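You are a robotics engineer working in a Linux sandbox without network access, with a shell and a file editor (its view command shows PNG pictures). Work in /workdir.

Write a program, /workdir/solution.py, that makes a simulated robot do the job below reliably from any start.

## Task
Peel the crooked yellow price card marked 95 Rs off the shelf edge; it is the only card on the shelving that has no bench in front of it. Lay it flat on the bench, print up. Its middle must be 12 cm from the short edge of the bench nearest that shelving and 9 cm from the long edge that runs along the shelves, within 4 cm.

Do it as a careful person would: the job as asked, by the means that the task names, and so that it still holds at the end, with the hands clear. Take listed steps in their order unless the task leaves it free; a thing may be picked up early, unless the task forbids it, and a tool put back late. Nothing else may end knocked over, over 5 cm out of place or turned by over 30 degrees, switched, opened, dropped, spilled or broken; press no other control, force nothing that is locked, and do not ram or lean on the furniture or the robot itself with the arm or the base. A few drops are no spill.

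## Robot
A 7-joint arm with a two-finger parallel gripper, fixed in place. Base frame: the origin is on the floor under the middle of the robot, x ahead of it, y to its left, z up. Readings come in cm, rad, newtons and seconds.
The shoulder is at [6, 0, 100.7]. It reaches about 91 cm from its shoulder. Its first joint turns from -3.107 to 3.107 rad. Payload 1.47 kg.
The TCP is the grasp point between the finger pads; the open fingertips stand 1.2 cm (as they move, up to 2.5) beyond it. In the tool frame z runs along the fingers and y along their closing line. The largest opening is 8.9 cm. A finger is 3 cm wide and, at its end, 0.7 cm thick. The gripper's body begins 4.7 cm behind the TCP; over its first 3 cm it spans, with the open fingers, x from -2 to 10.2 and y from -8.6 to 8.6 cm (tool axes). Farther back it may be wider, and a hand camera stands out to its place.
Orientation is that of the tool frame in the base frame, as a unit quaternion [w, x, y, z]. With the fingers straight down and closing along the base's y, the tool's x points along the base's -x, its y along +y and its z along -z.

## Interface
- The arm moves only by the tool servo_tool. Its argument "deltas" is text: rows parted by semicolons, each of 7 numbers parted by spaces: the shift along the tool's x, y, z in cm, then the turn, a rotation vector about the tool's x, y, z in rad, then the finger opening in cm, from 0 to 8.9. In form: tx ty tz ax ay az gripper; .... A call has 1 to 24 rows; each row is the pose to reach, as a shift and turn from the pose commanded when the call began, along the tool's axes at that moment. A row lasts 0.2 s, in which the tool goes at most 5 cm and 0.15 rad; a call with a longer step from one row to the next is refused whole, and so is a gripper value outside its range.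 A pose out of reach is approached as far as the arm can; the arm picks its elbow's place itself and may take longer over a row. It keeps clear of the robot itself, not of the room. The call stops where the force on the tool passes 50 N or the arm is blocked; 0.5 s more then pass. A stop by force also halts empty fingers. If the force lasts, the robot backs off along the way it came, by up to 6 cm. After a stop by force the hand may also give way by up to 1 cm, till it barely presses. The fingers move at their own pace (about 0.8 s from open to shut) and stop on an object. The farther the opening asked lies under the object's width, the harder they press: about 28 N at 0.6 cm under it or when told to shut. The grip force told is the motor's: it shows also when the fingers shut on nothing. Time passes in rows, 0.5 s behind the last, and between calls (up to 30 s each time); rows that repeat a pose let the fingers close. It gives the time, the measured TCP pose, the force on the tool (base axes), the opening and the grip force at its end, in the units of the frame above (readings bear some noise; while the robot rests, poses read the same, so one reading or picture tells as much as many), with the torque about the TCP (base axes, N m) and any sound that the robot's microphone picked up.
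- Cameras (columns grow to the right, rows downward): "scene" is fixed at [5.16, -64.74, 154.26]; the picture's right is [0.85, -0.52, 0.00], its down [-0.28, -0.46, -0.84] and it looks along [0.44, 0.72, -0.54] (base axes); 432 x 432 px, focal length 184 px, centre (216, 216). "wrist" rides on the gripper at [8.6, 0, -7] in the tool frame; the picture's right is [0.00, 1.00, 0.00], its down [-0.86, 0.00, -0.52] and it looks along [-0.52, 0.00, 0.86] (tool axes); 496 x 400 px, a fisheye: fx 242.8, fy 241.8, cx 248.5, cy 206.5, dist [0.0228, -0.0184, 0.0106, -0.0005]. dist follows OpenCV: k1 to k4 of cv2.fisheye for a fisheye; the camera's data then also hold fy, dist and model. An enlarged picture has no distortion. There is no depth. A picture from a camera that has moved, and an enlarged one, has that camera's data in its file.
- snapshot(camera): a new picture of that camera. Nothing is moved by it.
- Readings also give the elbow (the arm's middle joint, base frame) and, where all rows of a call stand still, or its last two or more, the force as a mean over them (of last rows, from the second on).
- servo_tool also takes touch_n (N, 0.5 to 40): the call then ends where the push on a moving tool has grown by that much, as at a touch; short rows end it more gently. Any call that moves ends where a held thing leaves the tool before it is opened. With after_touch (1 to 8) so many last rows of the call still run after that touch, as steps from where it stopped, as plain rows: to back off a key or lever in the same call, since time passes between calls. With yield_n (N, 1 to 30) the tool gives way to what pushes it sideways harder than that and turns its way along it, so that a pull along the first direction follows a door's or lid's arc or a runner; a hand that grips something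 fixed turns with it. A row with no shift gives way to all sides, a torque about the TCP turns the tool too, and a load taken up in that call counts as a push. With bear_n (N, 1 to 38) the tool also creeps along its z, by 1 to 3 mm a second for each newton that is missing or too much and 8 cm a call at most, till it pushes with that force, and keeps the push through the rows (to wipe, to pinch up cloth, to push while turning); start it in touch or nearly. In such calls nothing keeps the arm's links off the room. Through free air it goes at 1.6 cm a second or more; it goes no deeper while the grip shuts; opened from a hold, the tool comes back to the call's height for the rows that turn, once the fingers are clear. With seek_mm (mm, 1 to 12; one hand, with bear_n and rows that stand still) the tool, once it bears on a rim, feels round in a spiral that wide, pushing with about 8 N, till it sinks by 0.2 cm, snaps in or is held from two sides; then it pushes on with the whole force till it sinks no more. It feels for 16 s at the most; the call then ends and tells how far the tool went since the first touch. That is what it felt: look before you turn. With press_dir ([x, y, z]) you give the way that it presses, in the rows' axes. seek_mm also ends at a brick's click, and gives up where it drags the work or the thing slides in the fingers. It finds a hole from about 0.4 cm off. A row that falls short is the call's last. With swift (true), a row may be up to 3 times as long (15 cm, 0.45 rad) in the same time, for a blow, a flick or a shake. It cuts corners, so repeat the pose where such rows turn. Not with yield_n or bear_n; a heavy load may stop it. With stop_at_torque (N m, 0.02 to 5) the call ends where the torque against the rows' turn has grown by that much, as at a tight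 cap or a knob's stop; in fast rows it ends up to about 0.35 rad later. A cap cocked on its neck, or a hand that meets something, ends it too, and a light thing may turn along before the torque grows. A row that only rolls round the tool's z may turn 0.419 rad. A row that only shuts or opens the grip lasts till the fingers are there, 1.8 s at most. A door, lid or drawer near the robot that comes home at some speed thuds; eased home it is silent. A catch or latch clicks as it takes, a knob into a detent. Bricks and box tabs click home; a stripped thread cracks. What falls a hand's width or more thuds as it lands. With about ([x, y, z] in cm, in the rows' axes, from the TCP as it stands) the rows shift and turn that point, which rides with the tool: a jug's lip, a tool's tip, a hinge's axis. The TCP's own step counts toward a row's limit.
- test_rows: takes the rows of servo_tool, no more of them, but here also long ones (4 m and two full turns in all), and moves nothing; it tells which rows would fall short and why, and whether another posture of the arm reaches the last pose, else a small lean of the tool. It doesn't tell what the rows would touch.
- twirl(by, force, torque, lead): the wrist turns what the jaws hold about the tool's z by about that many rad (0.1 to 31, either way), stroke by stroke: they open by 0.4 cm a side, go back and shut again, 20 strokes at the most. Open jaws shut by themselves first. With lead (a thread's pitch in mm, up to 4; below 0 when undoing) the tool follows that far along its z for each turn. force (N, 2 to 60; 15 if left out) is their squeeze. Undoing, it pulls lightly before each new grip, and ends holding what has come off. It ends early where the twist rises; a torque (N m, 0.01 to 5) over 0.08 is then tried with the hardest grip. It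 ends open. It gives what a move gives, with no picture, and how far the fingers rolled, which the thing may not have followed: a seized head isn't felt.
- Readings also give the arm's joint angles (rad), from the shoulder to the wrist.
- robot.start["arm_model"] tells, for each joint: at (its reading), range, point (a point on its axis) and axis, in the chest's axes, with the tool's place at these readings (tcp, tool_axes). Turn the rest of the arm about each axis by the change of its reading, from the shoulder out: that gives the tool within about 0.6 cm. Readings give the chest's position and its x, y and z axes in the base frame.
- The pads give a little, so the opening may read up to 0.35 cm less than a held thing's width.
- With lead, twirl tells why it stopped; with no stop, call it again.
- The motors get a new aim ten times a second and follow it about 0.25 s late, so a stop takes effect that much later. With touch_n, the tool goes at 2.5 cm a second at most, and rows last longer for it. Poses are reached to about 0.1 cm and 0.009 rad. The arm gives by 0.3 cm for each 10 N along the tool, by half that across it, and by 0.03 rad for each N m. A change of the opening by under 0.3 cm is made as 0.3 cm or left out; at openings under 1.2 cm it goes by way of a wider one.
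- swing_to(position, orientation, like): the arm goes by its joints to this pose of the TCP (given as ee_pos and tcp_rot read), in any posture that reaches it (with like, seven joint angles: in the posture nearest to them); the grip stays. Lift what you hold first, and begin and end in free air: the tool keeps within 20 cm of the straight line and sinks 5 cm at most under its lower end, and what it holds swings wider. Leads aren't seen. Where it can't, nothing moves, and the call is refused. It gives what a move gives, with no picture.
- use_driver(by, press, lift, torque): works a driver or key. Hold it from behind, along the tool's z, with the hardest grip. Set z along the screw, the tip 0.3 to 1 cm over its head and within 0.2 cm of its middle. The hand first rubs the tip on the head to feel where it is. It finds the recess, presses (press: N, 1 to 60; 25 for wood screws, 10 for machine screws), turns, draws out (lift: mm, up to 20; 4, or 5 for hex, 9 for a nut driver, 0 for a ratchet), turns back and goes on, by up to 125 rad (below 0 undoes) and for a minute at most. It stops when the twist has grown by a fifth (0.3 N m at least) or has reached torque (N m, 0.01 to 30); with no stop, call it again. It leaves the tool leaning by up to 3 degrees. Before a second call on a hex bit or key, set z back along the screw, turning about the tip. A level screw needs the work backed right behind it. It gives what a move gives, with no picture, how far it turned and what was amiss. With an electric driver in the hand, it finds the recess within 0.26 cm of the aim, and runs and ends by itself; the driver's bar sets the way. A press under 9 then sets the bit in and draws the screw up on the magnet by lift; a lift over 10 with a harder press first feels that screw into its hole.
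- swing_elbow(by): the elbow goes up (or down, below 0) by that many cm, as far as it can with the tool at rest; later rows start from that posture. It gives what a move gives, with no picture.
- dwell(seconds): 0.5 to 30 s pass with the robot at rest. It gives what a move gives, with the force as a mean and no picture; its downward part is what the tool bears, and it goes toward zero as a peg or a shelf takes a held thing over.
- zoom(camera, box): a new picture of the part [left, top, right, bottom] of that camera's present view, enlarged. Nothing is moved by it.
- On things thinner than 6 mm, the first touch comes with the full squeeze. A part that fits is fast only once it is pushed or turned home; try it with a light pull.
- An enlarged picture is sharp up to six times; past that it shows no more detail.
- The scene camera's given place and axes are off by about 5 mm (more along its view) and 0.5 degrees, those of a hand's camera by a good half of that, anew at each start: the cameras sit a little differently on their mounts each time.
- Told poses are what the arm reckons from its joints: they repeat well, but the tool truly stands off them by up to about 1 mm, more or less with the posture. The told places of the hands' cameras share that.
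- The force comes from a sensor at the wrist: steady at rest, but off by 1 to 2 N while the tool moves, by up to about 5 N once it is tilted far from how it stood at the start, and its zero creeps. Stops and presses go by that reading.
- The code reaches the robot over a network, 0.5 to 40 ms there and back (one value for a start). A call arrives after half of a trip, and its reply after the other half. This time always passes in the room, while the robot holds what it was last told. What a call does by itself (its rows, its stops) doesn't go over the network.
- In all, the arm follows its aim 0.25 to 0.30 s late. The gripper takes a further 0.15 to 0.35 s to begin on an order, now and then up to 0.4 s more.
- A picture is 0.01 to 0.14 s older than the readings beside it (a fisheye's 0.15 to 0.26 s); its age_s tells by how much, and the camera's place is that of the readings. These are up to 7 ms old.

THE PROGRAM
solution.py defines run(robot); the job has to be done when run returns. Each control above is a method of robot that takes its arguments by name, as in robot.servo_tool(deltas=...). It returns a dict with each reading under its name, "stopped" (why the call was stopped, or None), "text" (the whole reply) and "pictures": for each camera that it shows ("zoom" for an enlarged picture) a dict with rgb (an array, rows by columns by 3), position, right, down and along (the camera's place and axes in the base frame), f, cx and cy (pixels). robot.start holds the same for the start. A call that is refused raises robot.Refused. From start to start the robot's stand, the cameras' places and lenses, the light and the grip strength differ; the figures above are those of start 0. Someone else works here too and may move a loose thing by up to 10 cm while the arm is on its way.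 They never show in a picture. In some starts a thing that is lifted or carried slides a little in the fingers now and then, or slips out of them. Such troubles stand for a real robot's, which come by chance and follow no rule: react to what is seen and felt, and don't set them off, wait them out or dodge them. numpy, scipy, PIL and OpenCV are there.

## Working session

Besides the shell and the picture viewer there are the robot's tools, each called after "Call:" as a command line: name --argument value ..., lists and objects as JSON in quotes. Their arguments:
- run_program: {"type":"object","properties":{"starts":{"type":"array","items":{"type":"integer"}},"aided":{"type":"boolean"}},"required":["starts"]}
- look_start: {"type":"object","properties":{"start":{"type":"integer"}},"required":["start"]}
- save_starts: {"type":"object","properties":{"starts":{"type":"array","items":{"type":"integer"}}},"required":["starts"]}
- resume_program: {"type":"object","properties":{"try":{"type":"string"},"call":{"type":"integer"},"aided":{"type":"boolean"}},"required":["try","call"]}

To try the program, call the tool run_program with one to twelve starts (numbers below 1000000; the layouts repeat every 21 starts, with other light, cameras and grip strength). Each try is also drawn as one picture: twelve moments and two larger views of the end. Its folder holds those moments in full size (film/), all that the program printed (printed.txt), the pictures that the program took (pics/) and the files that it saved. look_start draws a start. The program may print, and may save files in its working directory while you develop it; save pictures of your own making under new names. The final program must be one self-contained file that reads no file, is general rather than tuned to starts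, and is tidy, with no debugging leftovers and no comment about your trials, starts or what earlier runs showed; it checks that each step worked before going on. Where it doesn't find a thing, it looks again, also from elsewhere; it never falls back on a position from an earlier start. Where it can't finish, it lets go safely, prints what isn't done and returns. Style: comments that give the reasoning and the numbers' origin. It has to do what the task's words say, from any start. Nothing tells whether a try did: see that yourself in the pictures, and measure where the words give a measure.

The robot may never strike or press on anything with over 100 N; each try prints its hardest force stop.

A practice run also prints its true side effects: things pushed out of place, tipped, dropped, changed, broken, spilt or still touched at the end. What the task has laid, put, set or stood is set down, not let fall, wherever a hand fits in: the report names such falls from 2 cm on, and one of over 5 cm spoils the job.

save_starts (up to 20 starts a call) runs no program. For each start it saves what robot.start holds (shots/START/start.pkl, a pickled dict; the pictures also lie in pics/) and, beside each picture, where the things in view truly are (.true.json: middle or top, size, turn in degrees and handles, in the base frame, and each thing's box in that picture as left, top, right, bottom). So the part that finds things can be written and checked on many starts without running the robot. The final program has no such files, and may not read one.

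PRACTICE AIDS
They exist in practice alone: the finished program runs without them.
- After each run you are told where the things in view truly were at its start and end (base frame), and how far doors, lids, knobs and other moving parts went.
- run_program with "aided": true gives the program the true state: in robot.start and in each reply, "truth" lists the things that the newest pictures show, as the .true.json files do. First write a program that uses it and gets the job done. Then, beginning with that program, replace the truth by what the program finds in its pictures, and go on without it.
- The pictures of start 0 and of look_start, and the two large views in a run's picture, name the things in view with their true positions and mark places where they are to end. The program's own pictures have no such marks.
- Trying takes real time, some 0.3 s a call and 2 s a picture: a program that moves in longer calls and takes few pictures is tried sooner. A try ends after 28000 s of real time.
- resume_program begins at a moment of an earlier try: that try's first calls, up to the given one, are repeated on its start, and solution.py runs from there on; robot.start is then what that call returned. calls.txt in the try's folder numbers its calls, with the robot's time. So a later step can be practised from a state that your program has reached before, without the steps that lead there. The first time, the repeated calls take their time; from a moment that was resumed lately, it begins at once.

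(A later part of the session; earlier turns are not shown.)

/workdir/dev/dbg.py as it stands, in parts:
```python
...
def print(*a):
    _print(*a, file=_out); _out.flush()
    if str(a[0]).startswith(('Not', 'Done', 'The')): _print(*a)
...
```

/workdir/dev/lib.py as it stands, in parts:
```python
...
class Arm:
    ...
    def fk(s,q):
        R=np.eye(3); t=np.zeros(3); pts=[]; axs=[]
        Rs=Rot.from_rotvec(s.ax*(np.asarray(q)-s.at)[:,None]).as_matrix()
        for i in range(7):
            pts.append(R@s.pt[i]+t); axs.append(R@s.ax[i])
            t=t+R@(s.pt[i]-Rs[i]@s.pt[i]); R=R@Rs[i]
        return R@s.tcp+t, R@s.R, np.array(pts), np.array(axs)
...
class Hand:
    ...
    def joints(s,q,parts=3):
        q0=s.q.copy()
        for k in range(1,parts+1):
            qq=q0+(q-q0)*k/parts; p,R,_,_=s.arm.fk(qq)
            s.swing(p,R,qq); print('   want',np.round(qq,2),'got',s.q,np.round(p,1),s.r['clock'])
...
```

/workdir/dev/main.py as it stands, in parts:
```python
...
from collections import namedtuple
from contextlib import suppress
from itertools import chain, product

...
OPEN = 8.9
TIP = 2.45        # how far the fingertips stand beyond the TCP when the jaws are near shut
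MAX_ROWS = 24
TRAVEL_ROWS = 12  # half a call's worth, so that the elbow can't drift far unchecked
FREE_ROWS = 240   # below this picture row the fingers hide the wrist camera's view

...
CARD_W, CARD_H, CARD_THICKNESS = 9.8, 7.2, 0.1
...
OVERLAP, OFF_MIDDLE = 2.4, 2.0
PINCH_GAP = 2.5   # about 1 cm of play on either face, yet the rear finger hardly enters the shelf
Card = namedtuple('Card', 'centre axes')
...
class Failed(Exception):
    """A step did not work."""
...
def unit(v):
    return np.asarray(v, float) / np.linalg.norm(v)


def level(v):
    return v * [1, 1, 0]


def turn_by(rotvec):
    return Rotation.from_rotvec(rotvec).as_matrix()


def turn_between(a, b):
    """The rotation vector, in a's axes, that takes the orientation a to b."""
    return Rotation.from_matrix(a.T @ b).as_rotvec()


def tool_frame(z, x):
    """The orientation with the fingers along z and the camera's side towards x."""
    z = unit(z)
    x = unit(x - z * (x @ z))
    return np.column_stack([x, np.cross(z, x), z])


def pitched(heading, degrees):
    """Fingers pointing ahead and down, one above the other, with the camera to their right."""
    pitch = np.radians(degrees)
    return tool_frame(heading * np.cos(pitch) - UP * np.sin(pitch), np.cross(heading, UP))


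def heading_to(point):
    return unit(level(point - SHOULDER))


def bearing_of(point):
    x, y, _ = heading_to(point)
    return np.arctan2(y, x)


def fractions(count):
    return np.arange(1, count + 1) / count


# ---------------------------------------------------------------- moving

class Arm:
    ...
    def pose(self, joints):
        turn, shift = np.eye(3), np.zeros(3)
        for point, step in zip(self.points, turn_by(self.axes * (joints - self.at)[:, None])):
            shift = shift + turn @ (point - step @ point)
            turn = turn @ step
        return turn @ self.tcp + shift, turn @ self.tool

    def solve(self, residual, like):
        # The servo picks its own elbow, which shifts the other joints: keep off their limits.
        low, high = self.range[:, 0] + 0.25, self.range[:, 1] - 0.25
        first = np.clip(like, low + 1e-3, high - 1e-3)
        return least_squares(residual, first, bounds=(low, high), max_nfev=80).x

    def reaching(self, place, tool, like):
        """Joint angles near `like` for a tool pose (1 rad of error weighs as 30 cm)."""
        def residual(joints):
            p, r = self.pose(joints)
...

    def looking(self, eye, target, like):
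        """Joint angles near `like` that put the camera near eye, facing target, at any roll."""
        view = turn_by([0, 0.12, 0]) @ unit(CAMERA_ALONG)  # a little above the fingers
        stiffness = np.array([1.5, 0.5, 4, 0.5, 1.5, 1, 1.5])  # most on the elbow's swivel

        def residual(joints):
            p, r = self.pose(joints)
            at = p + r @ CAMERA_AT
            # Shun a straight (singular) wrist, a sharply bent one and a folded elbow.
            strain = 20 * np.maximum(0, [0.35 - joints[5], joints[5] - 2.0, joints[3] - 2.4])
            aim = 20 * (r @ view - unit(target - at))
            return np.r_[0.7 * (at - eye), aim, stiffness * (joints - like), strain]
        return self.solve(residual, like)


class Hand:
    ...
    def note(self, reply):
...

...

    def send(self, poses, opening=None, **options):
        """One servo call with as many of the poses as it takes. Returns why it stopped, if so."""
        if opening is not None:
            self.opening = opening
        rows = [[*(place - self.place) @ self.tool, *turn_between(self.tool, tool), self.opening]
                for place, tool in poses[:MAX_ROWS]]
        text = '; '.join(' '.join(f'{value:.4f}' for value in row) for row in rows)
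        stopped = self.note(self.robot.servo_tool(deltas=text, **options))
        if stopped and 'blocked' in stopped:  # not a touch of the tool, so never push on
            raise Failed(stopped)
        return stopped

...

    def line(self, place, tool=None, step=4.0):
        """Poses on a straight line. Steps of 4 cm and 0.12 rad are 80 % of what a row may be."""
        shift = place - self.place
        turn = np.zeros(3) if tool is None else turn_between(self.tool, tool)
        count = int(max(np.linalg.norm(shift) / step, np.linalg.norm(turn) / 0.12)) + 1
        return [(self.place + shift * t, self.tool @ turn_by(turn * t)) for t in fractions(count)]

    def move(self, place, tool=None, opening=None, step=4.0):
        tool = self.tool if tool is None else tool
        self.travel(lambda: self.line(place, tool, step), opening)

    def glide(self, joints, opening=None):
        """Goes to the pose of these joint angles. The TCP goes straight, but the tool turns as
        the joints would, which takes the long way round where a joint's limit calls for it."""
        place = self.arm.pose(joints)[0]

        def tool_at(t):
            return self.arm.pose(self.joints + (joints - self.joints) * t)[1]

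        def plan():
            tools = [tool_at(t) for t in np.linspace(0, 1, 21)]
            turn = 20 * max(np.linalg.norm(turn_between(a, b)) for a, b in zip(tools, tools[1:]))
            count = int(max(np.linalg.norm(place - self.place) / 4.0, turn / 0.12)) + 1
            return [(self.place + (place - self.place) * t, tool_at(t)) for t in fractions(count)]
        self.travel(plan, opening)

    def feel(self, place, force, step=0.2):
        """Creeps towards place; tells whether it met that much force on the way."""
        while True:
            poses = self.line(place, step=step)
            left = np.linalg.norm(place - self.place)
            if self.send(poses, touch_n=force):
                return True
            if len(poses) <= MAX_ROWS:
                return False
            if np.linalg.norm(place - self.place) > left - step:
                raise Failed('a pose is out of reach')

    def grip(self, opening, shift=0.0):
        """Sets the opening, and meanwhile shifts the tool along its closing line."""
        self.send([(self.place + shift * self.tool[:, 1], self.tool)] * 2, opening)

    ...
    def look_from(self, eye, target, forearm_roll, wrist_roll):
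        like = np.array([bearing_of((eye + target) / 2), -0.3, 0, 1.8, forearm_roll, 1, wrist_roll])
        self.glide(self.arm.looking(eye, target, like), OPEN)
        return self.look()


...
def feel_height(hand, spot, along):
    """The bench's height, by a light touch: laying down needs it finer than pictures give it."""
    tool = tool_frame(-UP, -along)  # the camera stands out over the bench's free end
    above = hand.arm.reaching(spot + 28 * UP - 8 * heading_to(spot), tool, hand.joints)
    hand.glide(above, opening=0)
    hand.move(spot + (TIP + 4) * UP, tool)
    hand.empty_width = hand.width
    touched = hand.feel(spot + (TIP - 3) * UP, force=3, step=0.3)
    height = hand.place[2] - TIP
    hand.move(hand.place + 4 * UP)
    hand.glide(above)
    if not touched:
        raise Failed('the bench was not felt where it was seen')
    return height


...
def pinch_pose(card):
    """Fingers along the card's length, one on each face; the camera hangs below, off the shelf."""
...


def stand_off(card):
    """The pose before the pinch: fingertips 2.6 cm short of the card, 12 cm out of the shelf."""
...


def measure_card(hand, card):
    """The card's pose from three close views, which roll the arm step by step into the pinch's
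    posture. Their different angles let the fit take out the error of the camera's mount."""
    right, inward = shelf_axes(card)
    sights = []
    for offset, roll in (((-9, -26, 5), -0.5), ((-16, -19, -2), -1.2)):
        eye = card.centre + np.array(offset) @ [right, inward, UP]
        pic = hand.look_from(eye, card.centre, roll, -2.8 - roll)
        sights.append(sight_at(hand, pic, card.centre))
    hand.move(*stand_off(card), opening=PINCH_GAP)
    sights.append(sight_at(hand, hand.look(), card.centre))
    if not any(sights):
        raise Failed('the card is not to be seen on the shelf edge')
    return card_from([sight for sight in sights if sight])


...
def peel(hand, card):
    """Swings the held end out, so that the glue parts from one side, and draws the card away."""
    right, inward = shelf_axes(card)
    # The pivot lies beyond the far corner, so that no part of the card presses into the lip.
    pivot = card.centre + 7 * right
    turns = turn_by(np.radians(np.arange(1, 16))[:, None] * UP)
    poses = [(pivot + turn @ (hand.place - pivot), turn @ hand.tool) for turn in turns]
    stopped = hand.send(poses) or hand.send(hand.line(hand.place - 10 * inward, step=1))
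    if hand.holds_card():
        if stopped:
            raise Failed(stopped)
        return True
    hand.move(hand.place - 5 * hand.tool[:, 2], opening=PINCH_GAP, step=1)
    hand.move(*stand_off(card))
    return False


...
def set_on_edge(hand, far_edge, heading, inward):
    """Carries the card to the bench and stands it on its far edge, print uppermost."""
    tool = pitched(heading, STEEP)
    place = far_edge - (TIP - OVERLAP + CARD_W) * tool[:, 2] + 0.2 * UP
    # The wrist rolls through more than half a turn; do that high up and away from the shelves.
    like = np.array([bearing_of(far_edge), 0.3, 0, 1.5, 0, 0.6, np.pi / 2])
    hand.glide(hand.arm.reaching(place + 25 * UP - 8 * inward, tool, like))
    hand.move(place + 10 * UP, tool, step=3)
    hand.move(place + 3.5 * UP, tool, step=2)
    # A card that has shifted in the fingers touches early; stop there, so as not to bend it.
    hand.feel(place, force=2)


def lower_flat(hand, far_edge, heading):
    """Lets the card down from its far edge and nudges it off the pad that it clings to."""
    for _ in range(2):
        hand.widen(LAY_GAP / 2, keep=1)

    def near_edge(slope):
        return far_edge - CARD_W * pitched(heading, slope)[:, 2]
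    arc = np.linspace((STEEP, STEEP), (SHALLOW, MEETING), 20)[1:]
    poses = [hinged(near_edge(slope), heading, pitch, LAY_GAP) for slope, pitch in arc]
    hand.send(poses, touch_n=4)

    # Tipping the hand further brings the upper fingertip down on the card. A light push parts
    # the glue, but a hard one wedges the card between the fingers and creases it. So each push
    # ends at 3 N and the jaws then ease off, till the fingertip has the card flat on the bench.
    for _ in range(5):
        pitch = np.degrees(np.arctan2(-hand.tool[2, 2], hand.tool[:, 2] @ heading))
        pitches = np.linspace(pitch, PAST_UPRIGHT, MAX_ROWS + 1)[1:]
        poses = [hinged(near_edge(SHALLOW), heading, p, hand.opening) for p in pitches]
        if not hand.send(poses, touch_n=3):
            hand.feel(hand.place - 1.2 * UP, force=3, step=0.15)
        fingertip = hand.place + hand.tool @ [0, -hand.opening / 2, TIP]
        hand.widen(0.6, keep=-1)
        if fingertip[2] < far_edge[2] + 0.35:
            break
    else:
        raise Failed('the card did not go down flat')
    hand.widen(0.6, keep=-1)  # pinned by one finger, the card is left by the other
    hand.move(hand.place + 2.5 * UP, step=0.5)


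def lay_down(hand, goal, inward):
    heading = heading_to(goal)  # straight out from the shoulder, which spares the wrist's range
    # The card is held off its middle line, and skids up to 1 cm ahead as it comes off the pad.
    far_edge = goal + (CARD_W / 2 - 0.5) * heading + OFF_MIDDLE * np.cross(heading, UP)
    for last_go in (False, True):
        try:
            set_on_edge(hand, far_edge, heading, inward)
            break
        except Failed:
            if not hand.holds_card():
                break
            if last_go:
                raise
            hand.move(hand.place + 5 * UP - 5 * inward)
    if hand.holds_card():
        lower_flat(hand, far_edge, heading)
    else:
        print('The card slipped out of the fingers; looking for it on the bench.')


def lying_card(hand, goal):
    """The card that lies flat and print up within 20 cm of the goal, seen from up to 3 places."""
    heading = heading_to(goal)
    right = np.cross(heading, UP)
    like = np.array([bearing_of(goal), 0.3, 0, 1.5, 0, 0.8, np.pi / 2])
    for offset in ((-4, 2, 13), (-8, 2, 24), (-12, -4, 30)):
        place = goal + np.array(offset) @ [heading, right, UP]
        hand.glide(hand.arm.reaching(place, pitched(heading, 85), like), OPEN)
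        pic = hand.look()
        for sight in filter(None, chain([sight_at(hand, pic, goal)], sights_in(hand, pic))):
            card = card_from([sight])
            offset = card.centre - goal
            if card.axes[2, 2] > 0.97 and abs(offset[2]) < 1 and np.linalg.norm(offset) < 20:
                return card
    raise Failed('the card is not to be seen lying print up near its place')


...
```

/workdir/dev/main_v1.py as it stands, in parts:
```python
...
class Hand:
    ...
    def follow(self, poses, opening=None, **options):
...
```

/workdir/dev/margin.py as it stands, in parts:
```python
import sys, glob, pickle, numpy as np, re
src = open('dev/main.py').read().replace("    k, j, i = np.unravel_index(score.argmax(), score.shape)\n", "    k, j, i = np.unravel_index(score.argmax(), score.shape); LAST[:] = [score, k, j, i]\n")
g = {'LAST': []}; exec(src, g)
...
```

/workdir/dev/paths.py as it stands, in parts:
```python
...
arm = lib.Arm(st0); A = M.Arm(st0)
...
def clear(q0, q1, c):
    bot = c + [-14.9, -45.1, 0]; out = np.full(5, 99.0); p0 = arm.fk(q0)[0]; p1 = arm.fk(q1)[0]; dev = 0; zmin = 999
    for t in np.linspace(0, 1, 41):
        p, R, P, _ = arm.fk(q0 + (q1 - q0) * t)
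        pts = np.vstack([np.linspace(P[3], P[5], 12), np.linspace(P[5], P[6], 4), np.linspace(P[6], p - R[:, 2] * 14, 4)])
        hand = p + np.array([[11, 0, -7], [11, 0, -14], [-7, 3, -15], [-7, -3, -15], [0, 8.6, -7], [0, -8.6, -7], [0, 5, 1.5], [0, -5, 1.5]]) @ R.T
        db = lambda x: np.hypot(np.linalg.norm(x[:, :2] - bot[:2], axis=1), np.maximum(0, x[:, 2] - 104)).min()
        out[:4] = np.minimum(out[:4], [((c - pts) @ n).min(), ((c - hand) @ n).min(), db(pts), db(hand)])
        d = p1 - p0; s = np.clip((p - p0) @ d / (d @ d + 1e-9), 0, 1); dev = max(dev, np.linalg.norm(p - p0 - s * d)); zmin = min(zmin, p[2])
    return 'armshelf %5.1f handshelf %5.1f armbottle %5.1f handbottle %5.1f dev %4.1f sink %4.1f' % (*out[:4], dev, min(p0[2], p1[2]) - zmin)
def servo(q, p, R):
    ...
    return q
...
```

```bash
cd /workdir && python3 - <<'EOF'
s = open('dev/main.py').read()
def rep(old, new):
    global s
    assert s.count(old) == 1, old
    s = s.replace(old, new)
def between(a, b, new):
    global s
    i, j = s.index(a), s.index(b)
    s = s[:i] + new + s[j:]
rep("from contextlib import suppress\n", "")
rep("TRAVEL_ROWS = 12  # half a call's worth, so that the elbow can't drift far unchecked\n", "")
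rep("        # The servo picks its own elbow, which shifts the other joints: keep off their limits.\n",
    "        # Keep off the joints' limits, to leave room for the straight moves that follow.\n")
between("    def send(self, poses", "    def line(self, place", '''    def is_at(self, place, tool):
        # Five times what the arm's description gives for reaching a pose.
        return (np.linalg.norm(place - self.place) < 0.5
                and np.linalg.norm(turn_between(self.tool, tool)) < 0.045)

    def send(self, poses, opening=None, **options):
        """One servo call with as many of the poses as it takes. Returns why it stopped, if so."""
        if opening is not None:
            self.opening = opening
        rows = [[*(place - self.place) @ self.tool, *turn_between(self.tool, tool), self.opening]
                for place, tool in poses[:MAX_ROWS]]
        text = '; '.join(' '.join(f'{value:.4f}' for value in row) for row in rows)
        stopped = self.note(self.robot.servo_tool(deltas=text, **options))
        if stopped and 'blocked' in stopped:  # not a touch of the tool, so never push on
            raise Failed(stopped)
        return stopped

''')
between("    def move(self, place", "    def grip(self, opening", '''    def move(self, place, tool=None, opening=None, step=4.0):
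        """A short, straight move through free air."""
        tool = self.tool if tool is None else tool
        for _ in range(3):  # a row that falls short ends the call without a stop
            stopped = self.send(self.line(place, tool, step), opening)
            if stopped:
                raise Failed(stopped)
            if self.is_at(place, tool):
                return
        raise Failed('a pose is out of reach')

    def feel(self, place, force, step=0.2):
        """Creeps towards place; tells whether it met that much force on the way."""
        tool = self.tool
        for _ in range(3):
            if self.send(self.line(place, tool, step), touch_n=force):
                return True
            if self.is_at(place, tool):
                return False
        raise Failed('a pose is out of reach')

    def swing(self, joints, opening=None):
        """A long move, by the joints. The servo would pick the posture itself, and could wind
        the shoulder or the wrist up against a limit, or lower the elbow onto the bench's things."""
        place, tool = self.arm.pose(joints)
        orientation = np.roll(Rotation.from_matrix(tool).as_quat(), 1)
        stopped = self.note(self.robot.swing_to(
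            position=place.tolist(), orientation=orientation.tolist(), like=joints.tolist()))
        if stopped or not self.is_at(place, tool):
            raise Failed(stopped or 'a swing of the arm fell short')
        if opening not in (None, self.opening):
            self.grip(opening)

''')
rep("        self.glide(self.arm.looking(eye, target, like), OPEN)\n", "        self.swing(self.arm.looking(eye, target, like), OPEN)\n")
between("    above = hand.arm.reaching(spot + 28", "    if not touched:", '''    above = spot + 28 * UP - 8 * heading_to(spot)
    hand.swing(hand.arm.reaching(above, tool, posture(above, 0, 1.5, -2.2)), opening=0)
    hand.move(spot + (TIP + 4) * UP, tool)
    hand.empty_width = hand.width
    touched = hand.feel(spot + (TIP - 3) * UP, force=3, step=0.3)
    height = hand.place[2] - TIP
    hand.move(hand.place + 4 * UP)
    hand.move(above)
''')
rep('''def bearing_of(point):
    x, y, _ = heading_to(point)
    return np.arctan2(y, x)
''', '''def posture(point, forearm_roll, wrist_bend, wrist_roll):
    """Rough joint angles that choose among the arm's postures: facing the point, elbow on top."""
    x, y, _ = heading_to(point)
    return np.array([np.arctan2(y, x), 0, 0, 1.8, forearm_roll, wrist_bend, wrist_roll])
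''')
rep("        like = np.array([bearing_of((eye + target) / 2), -0.3, 0, 1.8, forearm_roll, 1, wrist_roll])\n",
    "        like = posture((eye + target) / 2, forearm_roll, 1, wrist_roll)\n")
rep("    hand.move(*stand_off(card), opening=PINCH_GAP)\n",
    "    place, tool = stand_off(card)\n"
    "    hand.swing(hand.arm.reaching(place, tool, posture(place, -1.9, 2.2, -1.1)), PINCH_GAP)\n")
between("    like = np.array([bearing_of(far_edge)", "    hand.move(place + 3.5 * UP", '''    like = posture(far_edge, 0, 0.6, np.pi / 2)
    for station in (place + 25 * UP - 8 * inward, place + 10 * UP):
        hand.swing(hand.arm.reaching(station, tool, like))
''')
rep("    hand.move(hand.place + 2.5 * UP, step=0.5)\n", "    hand.move(hand.place + 6 * UP, step=0.5)\n")
rep("    like = np.array([bearing_of(goal), 0.3, 0, 1.5, 0, 0.8, np.pi / 2])\n    for offset in ((-4, 2, 13), (-8, 2, 24), (-12, -4, 30)):\n",
    "    like = posture(goal, 0, 1, np.pi / 2)\n    for offset in ((-8, 2, 22), (-4, 2, 13), (-12, -4, 30)):\n")
rep("        hand.glide(hand.arm.reaching(place, pitched(heading, 85), like), OPEN)\n", "        hand.swing(hand.arm.reaching(place, pitched(heading, 85), like), OPEN)\n")
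rep('''def fractions(count):
    return np.arange(1, count + 1) / count


''', '')
rep("        return [(self.place + shift * t, self.tool @ turn_by(turn * t)) for t in fractions(count)]\n",
    "        return [(self.place + shift * t, self.tool @ turn_by(turn * t))\n                for t in np.arange(1, count + 1) / count]\n")
open('dev/main.py', 'w').write(s)
EOF
grep -n 'glide\|bearing_of\|while ' dev/main.py; awk 'length>100' dev/main.py
cat > dev/dry.py <<'EOF'
import sys; sys.path.insert(0, 'dev')
from paths import *
UP = M.UP
def go(name, q, q1, c, tgt=None):
    err = '' if tgt is None else ' err %.2f %.3f' % (np.linalg.norm(A.pose(q1)[0] - tgt[0]), np.linalg.norm(M.turn_between(A.pose(q1)[1], tgt[1])))
    print('%-8s' % name, q1, clear(q, q1, c), err); return q1
def look(eye, target, a, b): return A.looking(eye, target, M.posture((eye + target) / 2, a, 1, b))
for c in ([57, 27.8, 125.3], [64.1, 34.8, 125.3]):
    c = np.array(c); print(c)
    x = M.unit([0.62, -0.63, 0.47]); z = -n; x = M.unit(x - z * (x @ z)); card = M.Card(c, np.column_stack([x, np.cross(z, x), z]))
    q = np.array([0.7, -0.17, 0, 1.5, 0, 1.7, -2.44]); 
    for b in ([0, 40, -40, 80, 0] if '-a' in sys.argv else [0]):
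        ahead = np.array([np.cos(np.radians(b)), np.sin(np.radians(b)), 0]); eye = M.SHOULDER + 26 * ahead + 34 * UP
        q = go('surv%d' % b, q, look(eye, eye + 40 * ahead - 17 * UP, -0.5, -2.2), c)
    foot = M.level(c)
    sets = [(((-6, 28), (8, 22), (22, 34)), u)]
    if '-a' in sys.argv: sets += [(((-6, 28), (8, 22), (22, 34)), -u), (((0, 32), (12, 20), (26, 28)), u), (((0, 32), (12, 20), (26, 28)), -u)]
    for places, al in sets:
        target = foot + 15 * al - 15 * n + 80 * UP
        for a, b in places:
            eye = foot + a * al - b * n + 128 * UP
            if np.linalg.norm(M.level(eye - M.SHOULDER)) > 20: q = go('bench', q, look(eye, target, 0, -1.6), c)
    goal = c + [10.2, -27.1, -45.3]; spot = goal - 4 * n; tool = M.tool_frame(-UP, -u); above = spot + 28 * UP - 8 * M.heading_to(spot)
    q = go('above', q, A.reaching(above, tool, M.posture(above, 0, 1.5, -2.2)), c, (above, tool))
    for off, roll in (((-9, -26, 5), -0.5), ((-16, -19, -2), -1.2)):
        q = go('view', q, look(c + np.array(off) @ [u, n, UP], c, roll, -2.8 - roll), c)
    p, t = M.stand_off(card); q = go('standoff', q, A.reaching(p, t, M.posture(p, -1.9, 2.2, -1.1)), c, (p, t))
    p, t = M.pinch_pose(card); q = go('pinch', q, servo(q, p, t), c, (p, t))
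    T = M.turn_by(np.radians(15) * UP); pv = c + 7 * u; p, t = pv + T @ (p - pv) - 10 * n, T @ t; q = go('peel', q, servo(q, p, t), c, (p, t))
    h = M.heading_to(goal); far = goal + 4.4 * h + 2 * np.cross(h, UP); t = M.pitched(h, 55); p = far - 9.85 * t[:, 2] + .2 * UP
    for st in (p + 25 * UP - 8 * n, p + 10 * UP):
        q1 = A.reaching(st, t, M.posture(far, 0, .6, np.pi / 2))
        print('   card-shelf', min((c - (lambda P: P[0] + P[1] @ [a, 0, 10])(A.pose(q + (q1 - q) * s))) @ n for s in np.linspace(0, 1, 30) for a in (-5.6, 1.6)).round(1))
        q = go('carry', q, q1, c, (st, t))
    q = go('set', q, servo(q, p, t), c, (p, t))
    p, t = goal + np.array([-4, -2, 8.6]), M.pitched(h, 95); q = go('left', q, servo(q, p, t), c)
    for off in ((-8, 2, 22), (-4, 2, 13), (-12, -4, 30)):
        p = goal + np.array(off) @ [h, np.cross(h, UP), UP]; t = M.pitched(h, 85); q = go('check', q, A.reaching(p, t, M.posture(goal, 0, 1, np.pi / 2)), c, (p, t))
EOF
python3 dev/dry.py | sed 's/  */ /g; s/armshelf/as/; s/handshelf/hs/; s/armbottle/ab/; s/handbottle/hb/'
```

```text
228:        """Sets the opening, and meanwhile shifts the tool along its closing line."""
[ 57. 27.8 125.3]
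surv0 [ 0.28 -0.69 -0.21 1.83 -0.06 1.21 -2.8 ] as 15.5 hs 8.6 ab 44.4 hb 30.7 dev 3.3 sink 0.0 
bench [ 0.13 -0.86 -0.08 2.26 0.24 1.27 -1.6 ] as 36.5 hs 24.6 ab 35.4 hb 26.3 dev 0.4 sink 0.0 
bench [-0.09 -0.42 -0.07 1.99 0.43 1.32 -1.48] as 32.0 hs 20.1 ab 29.6 hb 24.5 dev 0.6 sink 0.0 
bench [-0.54 -0.34 -0.12 2. 0.76 1.46 -1.34] as 32.0 hs 20.1 ab 23.1 hb 14.2 dev 0.6 sink 0.1 
above [-0.04 0.09 0.01 1.61 -0. 1.44 -2.39] as 21.4 hs 12.8 ab 21.8 hb 13.2 dev 1.4 sink 0.0 err 0.00 0.000
view [ 0.8 -0.72 -0.12 2.06 -0.38 0.87 -2.8 ] as 18.9 hs 9.7 ab 27.7 hb 16.2 dev 4.0 sink 0.0 
view [ 0.83 -0.69 0.01 2.27 -1.06 0.74 -1.75] as 23.1 hs 8.1 ab 47.5 hb 42.3 dev 0.8 sink 0.0 
standoff [ 0.9 0.18 0.29 2.15 -1.75 2.21 -0.97] as 12.0 hs 3.4 ab 47.4 hb 37.1 dev 5.1 sink 0.8 err 0.00 0.000
pinch [ 0.83 0.44 0.2 1.72 -1.97 2.06 -1.13] as -0.0 hs -8.6 ab 45.0 hb 40.8 dev 0.5 sink 0.0 err 0.00 0.000
peel [ 0.81 -0.14 0.23 2.42 -1.93 1.86 -0.9 ] as -0.0 hs -8.6 ab 45.0 hb 37.2 dev 1.3 sink 0.0 err 0.00 0.000
 card-shelf 10.2
carry [-0.04 -0.2 -0.11 2.03 0.11 0.71 1.35] as 15.9 hs 6.0 ab 25.1 hb 14.8 dev 14.3 sink 11.0 err 0.00 0.000
 card-shelf 6.2
carry [-0.04 0.09 0.01 2.15 0.06 0.29 1.48] as 20.0 hs 10.7 ab 19.6 hb 15.9 dev 0.9 sink 0.0 err 0.00 0.000
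set [-0.06 0.28 0.05 2.23 0.11 0.02 1.44] as 19.7 hs 10.4 ab 17.0 hb 16.7 dev 0.3 sink 0.0 err 0.00 0.000
left [-0.01 0.48 -0.02 1.61 0.01 1.14 1.53] as 15.3 hs 8.2 ab 17.0 hb 16.7 dev 1.6 sink 1.4 
check [-0.01 0.11 -0.02 1.77 0.01 1.17 1.53] as 15.3 hs 8.2 ab 21.7 hb 18.0 dev 0.5 sink 0.0 err 0.00 0.000
check [-0.02 0.31 -0.01 1.78 0.01 0.97 1.53] as 17.1 hs 10.1 ab 22.6 hb 18.0 dev 0.2 sink 0.0 err 0.00 0.000
check [ 0.05 -0.02 0.04 1.7 -0.01 1.37 1.66] as 16.9 hs 9.9 ab 22.6 hb 19.8 dev 1.0 sink 0.0 err 0.00 0.000
[ 64.1 34.8 125.3]
surv0 [ 0.28 -0.69 -0.21 1.83 -0.06 1.21 -2.8 ] as 25.5 hs 18.5 ab 44.0 hb 28.6 dev 3.3 sink 0.0 
bench [ 0.27 -0.53 -0.04 2.04 0.21 1.18 -1.59] as 35.5 hs 24.4 ab 35.5 hb 25.0 dev 1.1 sink 0.0 
bench [ 0.04 -0.15 -0.04 1.74 0.42 1.28 -1.46] as 31.4 hs 20.3 ab 29.7 hb 23.9 dev 0.5 sink 0.0 
bench [-0.34 -0.19 -0.09 1.89 0.79 1.34 -1.35] as 31.4 hs 20.3 ab 22.9 hb 14.9 dev 0.5 sink 0.1 
above [ 0.07 0.37 0.01 1.23 -0. 1.54 -2.28] as 22.0 hs 13.4 ab 22.3 hb 13.0 dev 0.6 sink 0.0 err 0.00 0.000
view [ 0.74 -0.4 -0.07 1.86 -0.38 0.76 -2.8 ] as 19.7 hs 10.4 ab 27.2 hb 15.6 dev 4.0 sink 0.0 
view [ 0.8 -0.34 0.02 1.99 -1.13 0.7 -1.69] as 22.9 hs 7.9 ab 48.8 hb 42.3 dev 0.8 sink 0.0 
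standoff [ 0.91 0.45 0.22 1.78 -1.9 2.16 -1.09] as 12.0 hs 3.3 ab 46.5 hb 38.2 dev 4.9 sink 0.0 err 0.00 0.000
pinch [ 0.87 0.8 0.14 1.18 -2.07 1.94 -1.31] as -0.0 hs -8.6 ab 42.8 hb 40.8 dev 0.5 sink 0.0 err 0.00 0.000
peel [ 0.8 0.17 0.19 2.08 -2.02 1.84 -0.95] as -0.0 hs -8.6 ab 42.8 hb 37.2 dev 1.2 sink 0.0 err 0.00 0.000
 card-shelf 10.2
carry [ 0.02 0.03 -0.05 1.78 0.12 0.73 1.37] as 15.9 hs 6.0 ab 24.5 hb 13.6 dev 13.6 sink 10.6 err 0.00 0.000
 card-shelf 6.2
carry [0.06 0.33 0.02 1.84 0.03 0.37 1.51] as 20.5 hs 10.3 ab 17.7 hb 15.2 dev 0.8 sink 0.0 err 0.00 0.000
set [0.05 0.48 0.03 1.92 0.04 0.13 1.5 ] as 20.2 hs 10.1 ab 14.1 hb 17.8 dev 0.3 sink 0.0 err 0.00 0.000
left [ 0.09 0.77 -0. 1.14 -0. 1.32 1.55] as 15.2 hs 8.2 ab 14.1 hb 17.8 dev 1.6 sink 1.3 
check [ 0.08 0.39 -0.01 1.41 0.01 1.26 1.53] as 15.2 hs 8.5 ab 18.4 hb 16.9 dev 0.5 sink 0.0 err 0.00 0.000
check [ 0.08 0.57 -0. 1.38 0.01 1.1 1.54] as 17.3 hs 10.1 ab 20.2 hb 16.9 dev 0.2 sink 0.0 err 0.00 0.000
check [ 0.17 0.26 0.02 1.36 -0.01 1.44 1.65] as 17.3 hs 10.1 ab 20.2 hb 19.0 dev 0.9 sink 0.0 err 0.00 0.000
```

```bash
cd /workdir && python3 - <<'EOF'
s = open('dev/main.py').read()
def rep(old, new):
    global s
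    assert s.count(old) == 1, old
    s = s.replace(old, new)
def between(a, b, new):
    global s
    i, j = s.index(a), s.index(b)
    s = s[:i] + new + s[j:]
rep('''    def looking(self, eye, target, like):''', '''    def stages(self, first, last):
        """Postures from first to last. The tool turns as the joints would, but the TCP is put
        back on the straight line every 0.9 rad, so that it strays by 2 cm or so at most."""
        count = int(np.abs(last - first).max() / 0.9) + 1
        here, there = self.pose(first)[0], self.pose(last)[0]
        for t in np.arange(1, count) / count:
            like = first + t * (last - first)
            yield self.reaching(here + t * (there - here), self.pose(like)[1], like)
        yield last

    def looking(self, eye, target, like):''')
between('''        place, tool = self.arm.pose(joints)
        orientation''', "        if opening not in (None", '''        for stage in self.arm.stages(self.joints, joints):
            place, tool = self.arm.pose(stage)
            orientation = np.roll(Rotation.from_matrix(tool).as_quat(), 1)
            stopped = self.note(self.robot.swing_to(
                position=place.tolist(), orientation=orientation.tolist(), like=stage.tolist()))
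            if stopped or not self.is_at(place, tool):
                raise Failed(stopped or 'a swing of the arm fell short')
''')
between("    heading = heading_to(goal)  # straight out", "    for last_go in", '''    beside = goal + OFF_MIDDLE * np.cross(heading_to(goal), UP)  # the card is held off its middle
    heading = heading_to(beside)  # straight out from the shoulder: the arm then works in one plane
    far_edge = beside + (CARD_W / 2 - 0.5) * heading  # it skids a little ahead off the pad
''')
open('dev/main.py', 'w').write(s)
p = open('dev/paths.py').read()
p = p.replace("    for t in np.linspace(0, 1, 41):\n        p, R, P, _ = arm.fk(q0 + (q1 - q0) * t)", "    S = [q0, *A.stages(q0, q1)]\n    for qq in [a + (b - a) * t for a, b in zip(S, S[1:]) for t in np.linspace(0, 1, 11)]:\n        p, R, P, _ = arm.fk(qq)")
p = p.replace("min(p0[2], p1[2]) - zmin)", "min(p0[2], p1[2]) - zmin) + ' n%d maxstep %.1f' % (len(S) - 1, np.abs(np.diff(S, axis=0)).max())")
open('dev/paths.py', 'w').write(p)
EOF
awk 'length>100' dev/main.py; python3 dev/dry.py -a | sed 's/  */ /g; s/armshelf/as/; s/handshelf/hs/; s/armbottle/ab/; s/handbottle/hb/; s/ err 0.00 0.000//' | grep -v 'check\|left\|card-shelf\|pinch\|peel' ; python3 dev/paths.py | awk '{print}' | sed 's/.*armshelf/as/' | awk '{for(i=2;i<=12;i+=2){if(NR==1||$i<mn[i])mn[i]=$i; if($i>mx[i])mx[i]=$i}; if($15>ms)ms=$15} END{print "min as,hs,ab,hb",mn[2],mn[4],mn[6],mn[8],"max dev,sink,step",mx[10],mx[12],ms}'
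```

```text
[ 57. 27.8 125.3]
surv0 [ 0.28 -0.69 -0.21 1.83 -0.06 1.21 -2.8 ] as 15.5 hs 8.6 ab 44.4 hb 30.7 dev 3.3 sink 0.0 n1 maxstep 0.5 
surv40 [ 0.97 -0.69 -0.21 1.83 -0.06 1.21 -2.8 ] as 28.9 hs 16.9 ab 44.4 hb 30.7 dev 2.2 sink 0.0 n1 maxstep 0.7 
surv-40 [-0.42 -0.69 -0.21 1.83 -0.06 1.21 -2.8 ] as 28.9 hs 16.9 ab 44.3 hb 29.6 dev 2.3 sink 0.0 n2 maxstep 0.7 
surv80 [ 1.67 -0.69 -0.21 1.83 -0.06 1.21 -2.8 ] as 31.7 hs 21.9 ab 40.5 hb 31.2 dev 2.6 sink 0.0 n3 maxstep 0.8 
surv0 [ 0.28 -0.69 -0.21 1.83 -0.06 1.21 -2.8 ] as 31.6 hs 21.5 ab 40.5 hb 30.7 dev 2.3 sink 0.0 n2 maxstep 0.7 
bench [ 0.13 -0.86 -0.08 2.26 0.24 1.27 -1.6 ] as 36.5 hs 24.9 ab 35.4 hb 26.2 dev 0.1 sink 0.0 n2 maxstep 0.6 
bench [-0.09 -0.42 -0.07 1.99 0.43 1.32 -1.48] as 32.0 hs 20.1 ab 29.6 hb 24.5 dev 0.6 sink 0.0 n1 maxstep 0.4 
bench [-0.54 -0.34 -0.12 2. 0.76 1.46 -1.34] as 32.0 hs 20.1 ab 23.1 hb 14.2 dev 0.6 sink 0.1 n1 maxstep 0.4 
bench [-0.21 -0.5 -0.18 2.11 0.73 1.72 -1.37] as 38.2 hs 26.1 ab 23.1 hb 14.2 dev 1.0 sink 0.0 n1 maxstep 0.3 
bench [ 0.24 -0.61 -0.14 2.14 0.54 1.52 -1.43] as 29.9 hs 19.9 ab 26.0 hb 19.6 dev 0.5 sink 0.2 n1 maxstep 0.5 
bench [ 0.69 -1.05 -0.13 2.31 0.24 1.48 -1.59] as 29.9 hs 19.9 ab 35.2 hb 28.2 dev 0.9 sink 0.0 n1 maxstep 0.4 
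bench [-0.09 -0.95 -0.15 2.4 0.43 1.21 -1.53] as 37.3 hs 25.3 ab 30.4 hb 22.6 dev 2.3 sink 0.0 n1 maxstep 0.8 
bench [-0.14 -0.27 -0.06 1.83 0.45 1.39 -1.44] as 30.1 hs 18.0 ab 29.3 hb 22.6 dev 1.4 sink 0.0 n1 maxstep 0.7 
bench [-0.49 -0.07 -0.07 1.68 0.7 1.57 -1.3 ] as 30.1 hs 18.0 ab 24.7 hb 18.6 dev 0.4 sink 0.0 n1 maxstep 0.3 
bench [-0.13 -0.8 -0.24 2.32 0.67 1.62 -1.37] as 38.9 hs 26.0 ab 24.7 hb 18.4 dev 1.9 sink -0.0 n1 maxstep 0.7 
bench [ 0.37 -0.55 -0.11 2.06 0.46 1.51 -1.45] as 26.6 hs 17.4 ab 28.4 hb 22.1 dev 0.8 sink 0.0 n1 maxstep 0.5 
bench [ 0.8 -0.75 -0.06 2.11 0.18 1.51 -1.56] as 26.6 hs 17.3 ab 39.0 hb 32.4 dev 0.6 sink 0.0 n1 maxstep 0.4 
above [-0.04 0.09 0.01 1.61 -0. 1.44 -2.39] as 19.4 hs 10.2 ab 27.7 hb 16.2 dev 5.9 sink 0.0 n1 maxstep 0.8
view [ 0.8 -0.72 -0.12 2.06 -0.38 0.87 -2.8 ] as 19.0 hs 9.7 ab 27.7 hb 16.2 dev 4.0 sink 0.0 n1 maxstep 0.8 
view [ 0.83 -0.69 0.01 2.27 -1.06 0.74 -1.75] as 23.1 hs 8.1 ab 47.5 hb 42.4 dev 0.2 sink 0.0 n2 maxstep 0.5 
standoff [ 0.9 0.18 0.29 2.15 -1.75 2.21 -0.97] as 12.0 hs 3.4 ab 47.4 hb 40.4 dev 1.5 sink 0.0 n2 maxstep 0.9
carry [-0.04 -0.2 -0.11 2.03 0.11 0.71 1.35] as 12.6 hs 3.3 ab 25.3 hb 16.0 dev 2.5 sink 0.6 n3 maxstep 0.9
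carry [-0.04 0.09 0.01 2.15 0.06 0.29 1.48] as 20.0 hs 10.7 ab 19.6 hb 15.9 dev 0.9 sink 0.0 n1 maxstep 0.4
set [-0.06 0.28 0.05 2.23 0.11 0.02 1.44] as 19.7 hs 10.4 ab 17.0 hb 16.7 dev 0.3 sink 0.0 n1 maxstep 0.3
[ 64.1 34.8 125.3]
surv0 [ 0.28 -0.69 -0.21 1.83 -0.06 1.21 -2.8 ] as 25.5 hs 18.5 ab 44.0 hb 28.6 dev 3.3 sink 0.0 n1 maxstep 0.5 
surv40 [ 0.97 -0.69 -0.21 1.83 -0.06 1.21 -2.8 ] as 38.9 hs 26.9 ab 44.7 hb 29.5 dev 2.2 sink 0.0 n1 maxstep 0.7 
surv-40 [-0.42 -0.69 -0.21 1.83 -0.06 1.21 -2.8 ] as 38.9 hs 26.9 ab 47.1 hb 31.9 dev 2.3 sink 0.0 n2 maxstep 0.7 
surv80 [ 1.67 -0.69 -0.21 1.83 -0.06 1.21 -2.8 ] as 41.7 hs 31.8 ab 46.6 hb 34.6 dev 2.6 sink 0.0 n3 maxstep 0.8 
surv0 [ 0.28 -0.69 -0.21 1.83 -0.06 1.21 -2.8 ] as 41.6 hs 31.5 ab 44.7 hb 29.5 dev 2.3 sink 0.0 n2 maxstep 0.7 
bench [ 0.27 -0.53 -0.04 2.04 0.21 1.18 -1.59] as 35.5 hs 24.4 ab 35.5 hb 24.8 dev 0.3 sink 0.0 n2 maxstep 0.6 
bench [ 0.04 -0.15 -0.04 1.74 0.42 1.28 -1.46] as 31.4 hs 20.3 ab 29.7 hb 23.9 dev 0.5 sink 0.0 n1 maxstep 0.4 
bench [-0.34 -0.19 -0.09 1.89 0.79 1.34 -1.35] as 31.4 hs 20.3 ab 22.9 hb 14.9 dev 0.5 sink 0.1 n1 maxstep 0.4 
bench [-0.03 -0.32 -0.13 1.99 0.8 1.54 -1.32] as 38.0 hs 26.2 ab 22.8 hb 14.9 dev 0.9 sink 0.0 n1 maxstep 0.3 
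bench [ 0.33 -0.32 -0.09 1.93 0.58 1.4 -1.41] as 29.7 hs 19.7 ab 25.6 hb 19.0 dev 0.4 sink 0.3 n1 maxstep 0.4 
bench [ 0.68 -0.77 -0.09 2.22 0.3 1.27 -1.57] as 29.7 hs 19.7 ab 35.1 hb 28.1 dev 0.6 sink 0.0 n1 maxstep 0.5 
bench [ 0.1 -0.65 -0.09 2.23 0.43 1.07 -1.57] as 38.0 hs 25.9 ab 30.2 hb 23.4 dev 1.8 sink 0.0 n1 maxstep 0.6 
bench [-0.01 -0.01 -0.03 1.57 0.45 1.37 -1.39] as 29.7 hs 18.2 ab 29.4 hb 23.4 dev 1.3 sink 0.0 n1 maxstep 0.7 
bench [-0.33 0.1 -0.04 1.51 0.73 1.49 -1.26] as 29.7 hs 18.2 ab 24.7 hb 18.2 dev 0.4 sink 0.1 n1 maxstep 0.3 
bench [ 0.08 -0.6 -0.17 2.24 0.75 1.39 -1.34] as 38.5 hs 25.8 ab 24.7 hb 18.2 dev 2.1 sink 0.0 n1 maxstep 0.7 
bench [ 0.43 -0.25 -0.07 1.83 0.5 1.42 -1.42] as 26.5 hs 17.2 ab 28.0 hb 21.6 dev 0.6 sink 0.0 n1 maxstep 0.4 
bench [ 0.78 -0.47 -0.04 1.95 0.2 1.37 -1.53] as 26.5 hs 17.2 ab 39.0 hb 32.5 dev 0.5 sink 0.0 n1 maxstep 0.3 
above [ 0.07 0.37 0.01 1.23 -0. 1.54 -2.28] as 20.5 hs 11.2 ab 27.2 hb 15.6 dev 5.4 sink 0.0 n1 maxstep 0.8
view [ 0.74 -0.4 -0.07 1.86 -0.38 0.76 -2.8 ] as 19.8 hs 10.4 ab 27.2 hb 15.6 dev 4.0 sink 0.0 n1 maxstep 0.8 
view [ 0.8 -0.34 0.02 1.99 -1.13 0.7 -1.69] as 22.9 hs 7.9 ab 48.8 hb 42.3 dev 0.2 sink 0.0 n2 maxstep 0.6 
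standoff [ 0.91 0.45 0.22 1.78 -1.9 2.16 -1.09] as 12.0 hs 3.4 ab 46.5 hb 40.7 dev 1.5 sink 0.0 n2 maxstep 0.9
carry [ 0.02 0.03 -0.05 1.78 0.12 0.73 1.37] as 13.3 hs 4.0 ab 25.0 hb 15.4 dev 2.5 sink 0.6 n3 maxstep 0.9
carry [0.06 0.33 0.02 1.84 0.03 0.37 1.51] as 20.5 hs 10.3 ab 17.7 hb 15.2 dev 0.8 sink 0.0 n1 maxstep 0.4
set [0.05 0.48 0.03 1.92 0.04 0.13 1.5 ] as 20.2 hs 10.1 ab 14.1 hb 17.8 dev 0.3 sink 0.0 n1 maxstep 0.2
min as,hs,ab,hb 13.4 6.3 30.5 14.5 max dev,sink,step 6.4  0.9
```

Call:
save_starts --starts '[101,102,1005,300012,200,201,202,203,204,205,206,207,208,210,211,212,213,214,215,216]'

```text
shots/101: start.pkl, pics/000_scene.true.json, pics/000_wrist.true.json
shots/102: start.pkl, pics/000_scene.true.json, pics/000_wrist.true.json
shots/1005: start.pkl, pics/000_scene.true.json, pics/000_wrist.true.json
shots/300012: start.pkl, pics/000_scene.true.json, pics/000_wrist.true.json
shots/200: start.pkl, pics/000_scene.true.json, pics/000_wrist.true.json
shots/201: start.pkl, pics/000_scene.true.json, pics/000_wrist.true.json
shots/202: start.pkl, pics/000_scene.true.json, pics/000_wrist.true.json
shots/203: start.pkl, pics/000_scene.true.json, pics/000_wrist.true.json
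shots/204: start.pkl, pics/000_scene.true.json, pics/000_wrist.true.json
shots/205: start.pkl, pics/000_scene.true.json, pics/000_wrist.true.json
shots/206: start.pkl, pics/000_scene.true.json, pics/000_wrist.true.json
shots/207: start.pkl, pics/000_scene.true.json, pics/000_wrist.true.json
shots/208: start.pkl, pics/000_scene.true.json, pics/000_wrist.true.json
shots/210: start.pkl, pics/000_scene.true.json, pics/000_wrist.true.json
shots/211: start.pkl, pics/000_scene.true.json, pics/000_wrist.true.json
shots/212: start.pkl, pics/000_scene.true.json, pics/000_wrist.true.json
shots/213: start.pkl, pics/000_scene.true.json, pics/000_wrist.true.json
shots/214: start.pkl, pics/000_scene.true.json, pics/000_wrist.true.json
shots/215: start.pkl, pics/000_scene.true.json, pics/000_wrist.true.json
shots/216: start.pkl, pics/000_scene.true.json, pics/000_wrist.true.json
```

```bash
cd /workdir && sed -i 's/back on the straight line every 0.9 rad, so that it strays by 2 cm or so at most./back on the straight line every 0.9 rad, so that it strays by a few cm only./' dev/main.py && python3 dev/paths.py | awk '$1>=100' | sed 's/  */ /g; s/armshelf/as/; s/handshelf/hs/; s/armbottle/ab/; s/handbottle/hb/' ; cat > dev/dry2.py <<'EOF'
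import sys; sys.path.insert(0, 'dev')
from paths import *
UP = M.UP
for c, q0, q1 in (([57, 27.8, 125.3], [0.81, -0.14, 0.23, 2.42, -1.93, 1.86, -0.9], [-0.04, -0.2, -0.11, 2.03, 0.11, 0.71, 1.35]), ([64.1, 34.8, 125.3], [0.8, 0.17, 0.19, 2.08, -2.02, 1.84, -0.95], [0.02, 0.03, -0.05, 1.78, 0.12, 0.73, 1.37])):
    S = [np.array(q0), *A.stages(np.array(q0), np.array(q1))]
    pts = np.array([[11, 0, -7], [11, 0, -14], [-7, 3, -15], [-7, -3, -15], [0, 8.6, -7], [0, -8.6, -7], [-5.6, 0, 10], [1.6, 0, 10]])
    D = np.array([(np.array(c) - (lambda P: P[0] + pts @ P[1].T)(A.pose(a + (b - a) * t))) @ n for a, b in zip(S, S[1:]) for t in np.linspace(0, 1, 11)])
    print(D.min(0), D.argmin(0))
EOF
python3 dev/dry2.py
```

```text
101 60.5 [53. -8.] [-2.26 1.4 2.54] as 33.0 hs 25.4 ab 31.4 hb 16.2 dev 0.2 sink 0.0 n6 maxstep 1.0
102 64.1 [46. -7.] [-1.13 0.77 2.8 ] as 42.6 hs 32.9 ab 30.3 hb 15.1 dev 0.1 sink 0.0 n7 maxstep 0.8
200 60.5 [39. -6.] [-0.68 0.34 2.8 ] as 41.5 hs 29.8 ab 31.8 hb 16.3 dev 0.0 sink 0.0 n7 maxstep 0.8
201 57.0 [ 39. -26.] [-0.62 -0.04 2.48] as 38.7 hs 25.9 ab 31.3 hb 15.3 dev 0.1 sink 0.0 n6 maxstep 0.9
202 64.1 [37. -9.] [-1.84 0.72 2.14] as 47.1 hs 35.7 ab 32.4 hb 18.8 dev 0.2 sink 0.0 n6 maxstep 0.8
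203 60.5 [30. 34.] [ 0.93 0.01 -2.2 ] as 19.8 hs 12.7 ab 44.2 hb 29.6 dev 5.5 sink 0.0 n1 maxstep 0.7
204 57.0 [ 36. -11.] [-1.7 0.7 2.2] as 38.7 hs 25.9 ab 31.3 hb 15.8 dev 0.2 sink 0.0 n6 maxstep 0.8
205 64.1 [30. 34.] [ 0.93 0.01 -2.19] as 24.6 hs 17.5 ab 44.1 hb 28.8 dev 5.6 sink 0.0 n1 maxstep 0.7
206 60.5 [ 40. -23.] [-0.12 -0.43 2.59] as 43.7 hs 30.9 ab 32.0 hb 16.2 dev 0.1 sink 0.0 n6 maxstep 0.9
207 64.1 [39. -6.] [-1.74 0.75 2.27] as 46.0 hs 34.7 ab 32.1 hb 17.8 dev 0.2 sink 0.0 n6 maxstep 0.9
208 60.5 [37. 28.] [ 0.71 0.03 -2.4 ] as 19.0 hs 11.9 ab 44.0 hb 29.4 dev 3.9 sink 0.0 n1 maxstep 0.6
210 57.0 [53. -5.] [-2.21 1.36 2.57] as 26.0 hs 18.4 ab 34.2 hb 19.5 dev 0.2 sink 0.0 n6 maxstep 1.0
211 64.1 [36. 39.] [ 0.9 0.01 -2.23] as 16.6 hs 9.5 ab 44.5 hb 29.3 dev 6.1 sink 0.0 n1 maxstep 0.9
212 60.5 [ 40. -11.] [-1.82 0.83 2.25] as 42.6 hs 30.4 ab 30.7 hb 15.8 dev 0.2 sink 0.0 n6 maxstep 0.9
213 57.0 [ 27. -27.] [-0.89 -0.01 2.23] as 38.7 hs 25.9 ab 35.0 hb 20.4 dev 0.1 sink 0.0 n6 maxstep 0.9
214 64.1 [42. -5.] [ 1.34 -0.85 -2.73] as 43.7 hs 35.9 ab 31.4 hb 16.3 dev 0.2 sink 0.0 n2 maxstep 0.5
215 60.5 [42. 4.] [ 1.5 -0.82 -2.54] as 33.0 hs 25.9 ab 34.9 hb 19.5 dev 0.1 sink 0.0 n2 maxstep 0.6
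216 57.0 [ 28. -25.] [-0.82 -0.01 2.31] as 38.7 hs 25.9 ab 33.9 hb 19.8 dev 0.1 sink 0.0 n6 maxstep 0.9
1005 64.1 [31. 37.] [ 0.96 0.01 -2.18] as 21.4 hs 14.4 ab 44.3 hb 29.0 dev 6.1 sink 0.0 n1 maxstep 0.7
300012 57.0 [ 27. -25.] [-0.85 -0.02 2.27] as 38.7 hs 25.9 ab 34.5 hb 20.2 dev 0.1 sink 0.0 n6 maxstep 0.9
[ 5.35  3.37 13.87 18.26  5.95 10.82 11.2  10.27] [14 14  2 27  1 25  0  0]
[ 5.68  4.06 13.94 19.46  5.96 11.37 10.99 10.17] [14 14  1 27  1 25  0  0]
```

```bash
cd /workdir && python3 - <<'EOF'
s = open('dev/main.py').read()
old = "    stopped = hand.send(poses) or hand.send(hand.line(hand.place - 10 * inward, step=1))\n"
new = "    # 14 cm out, the camera (11 cm to the side) clears the shelves when the wrist later rolls.\n    stopped = hand.send(poses) or hand.send(hand.line(hand.place - 14 * inward, step=1))\n"
assert old in s
open('dev/main.py', 'w').write(s.replace(old, new))
EOF
cat dev/main.py dev/dbg.py > solution.py
```

```text
(no output)
```

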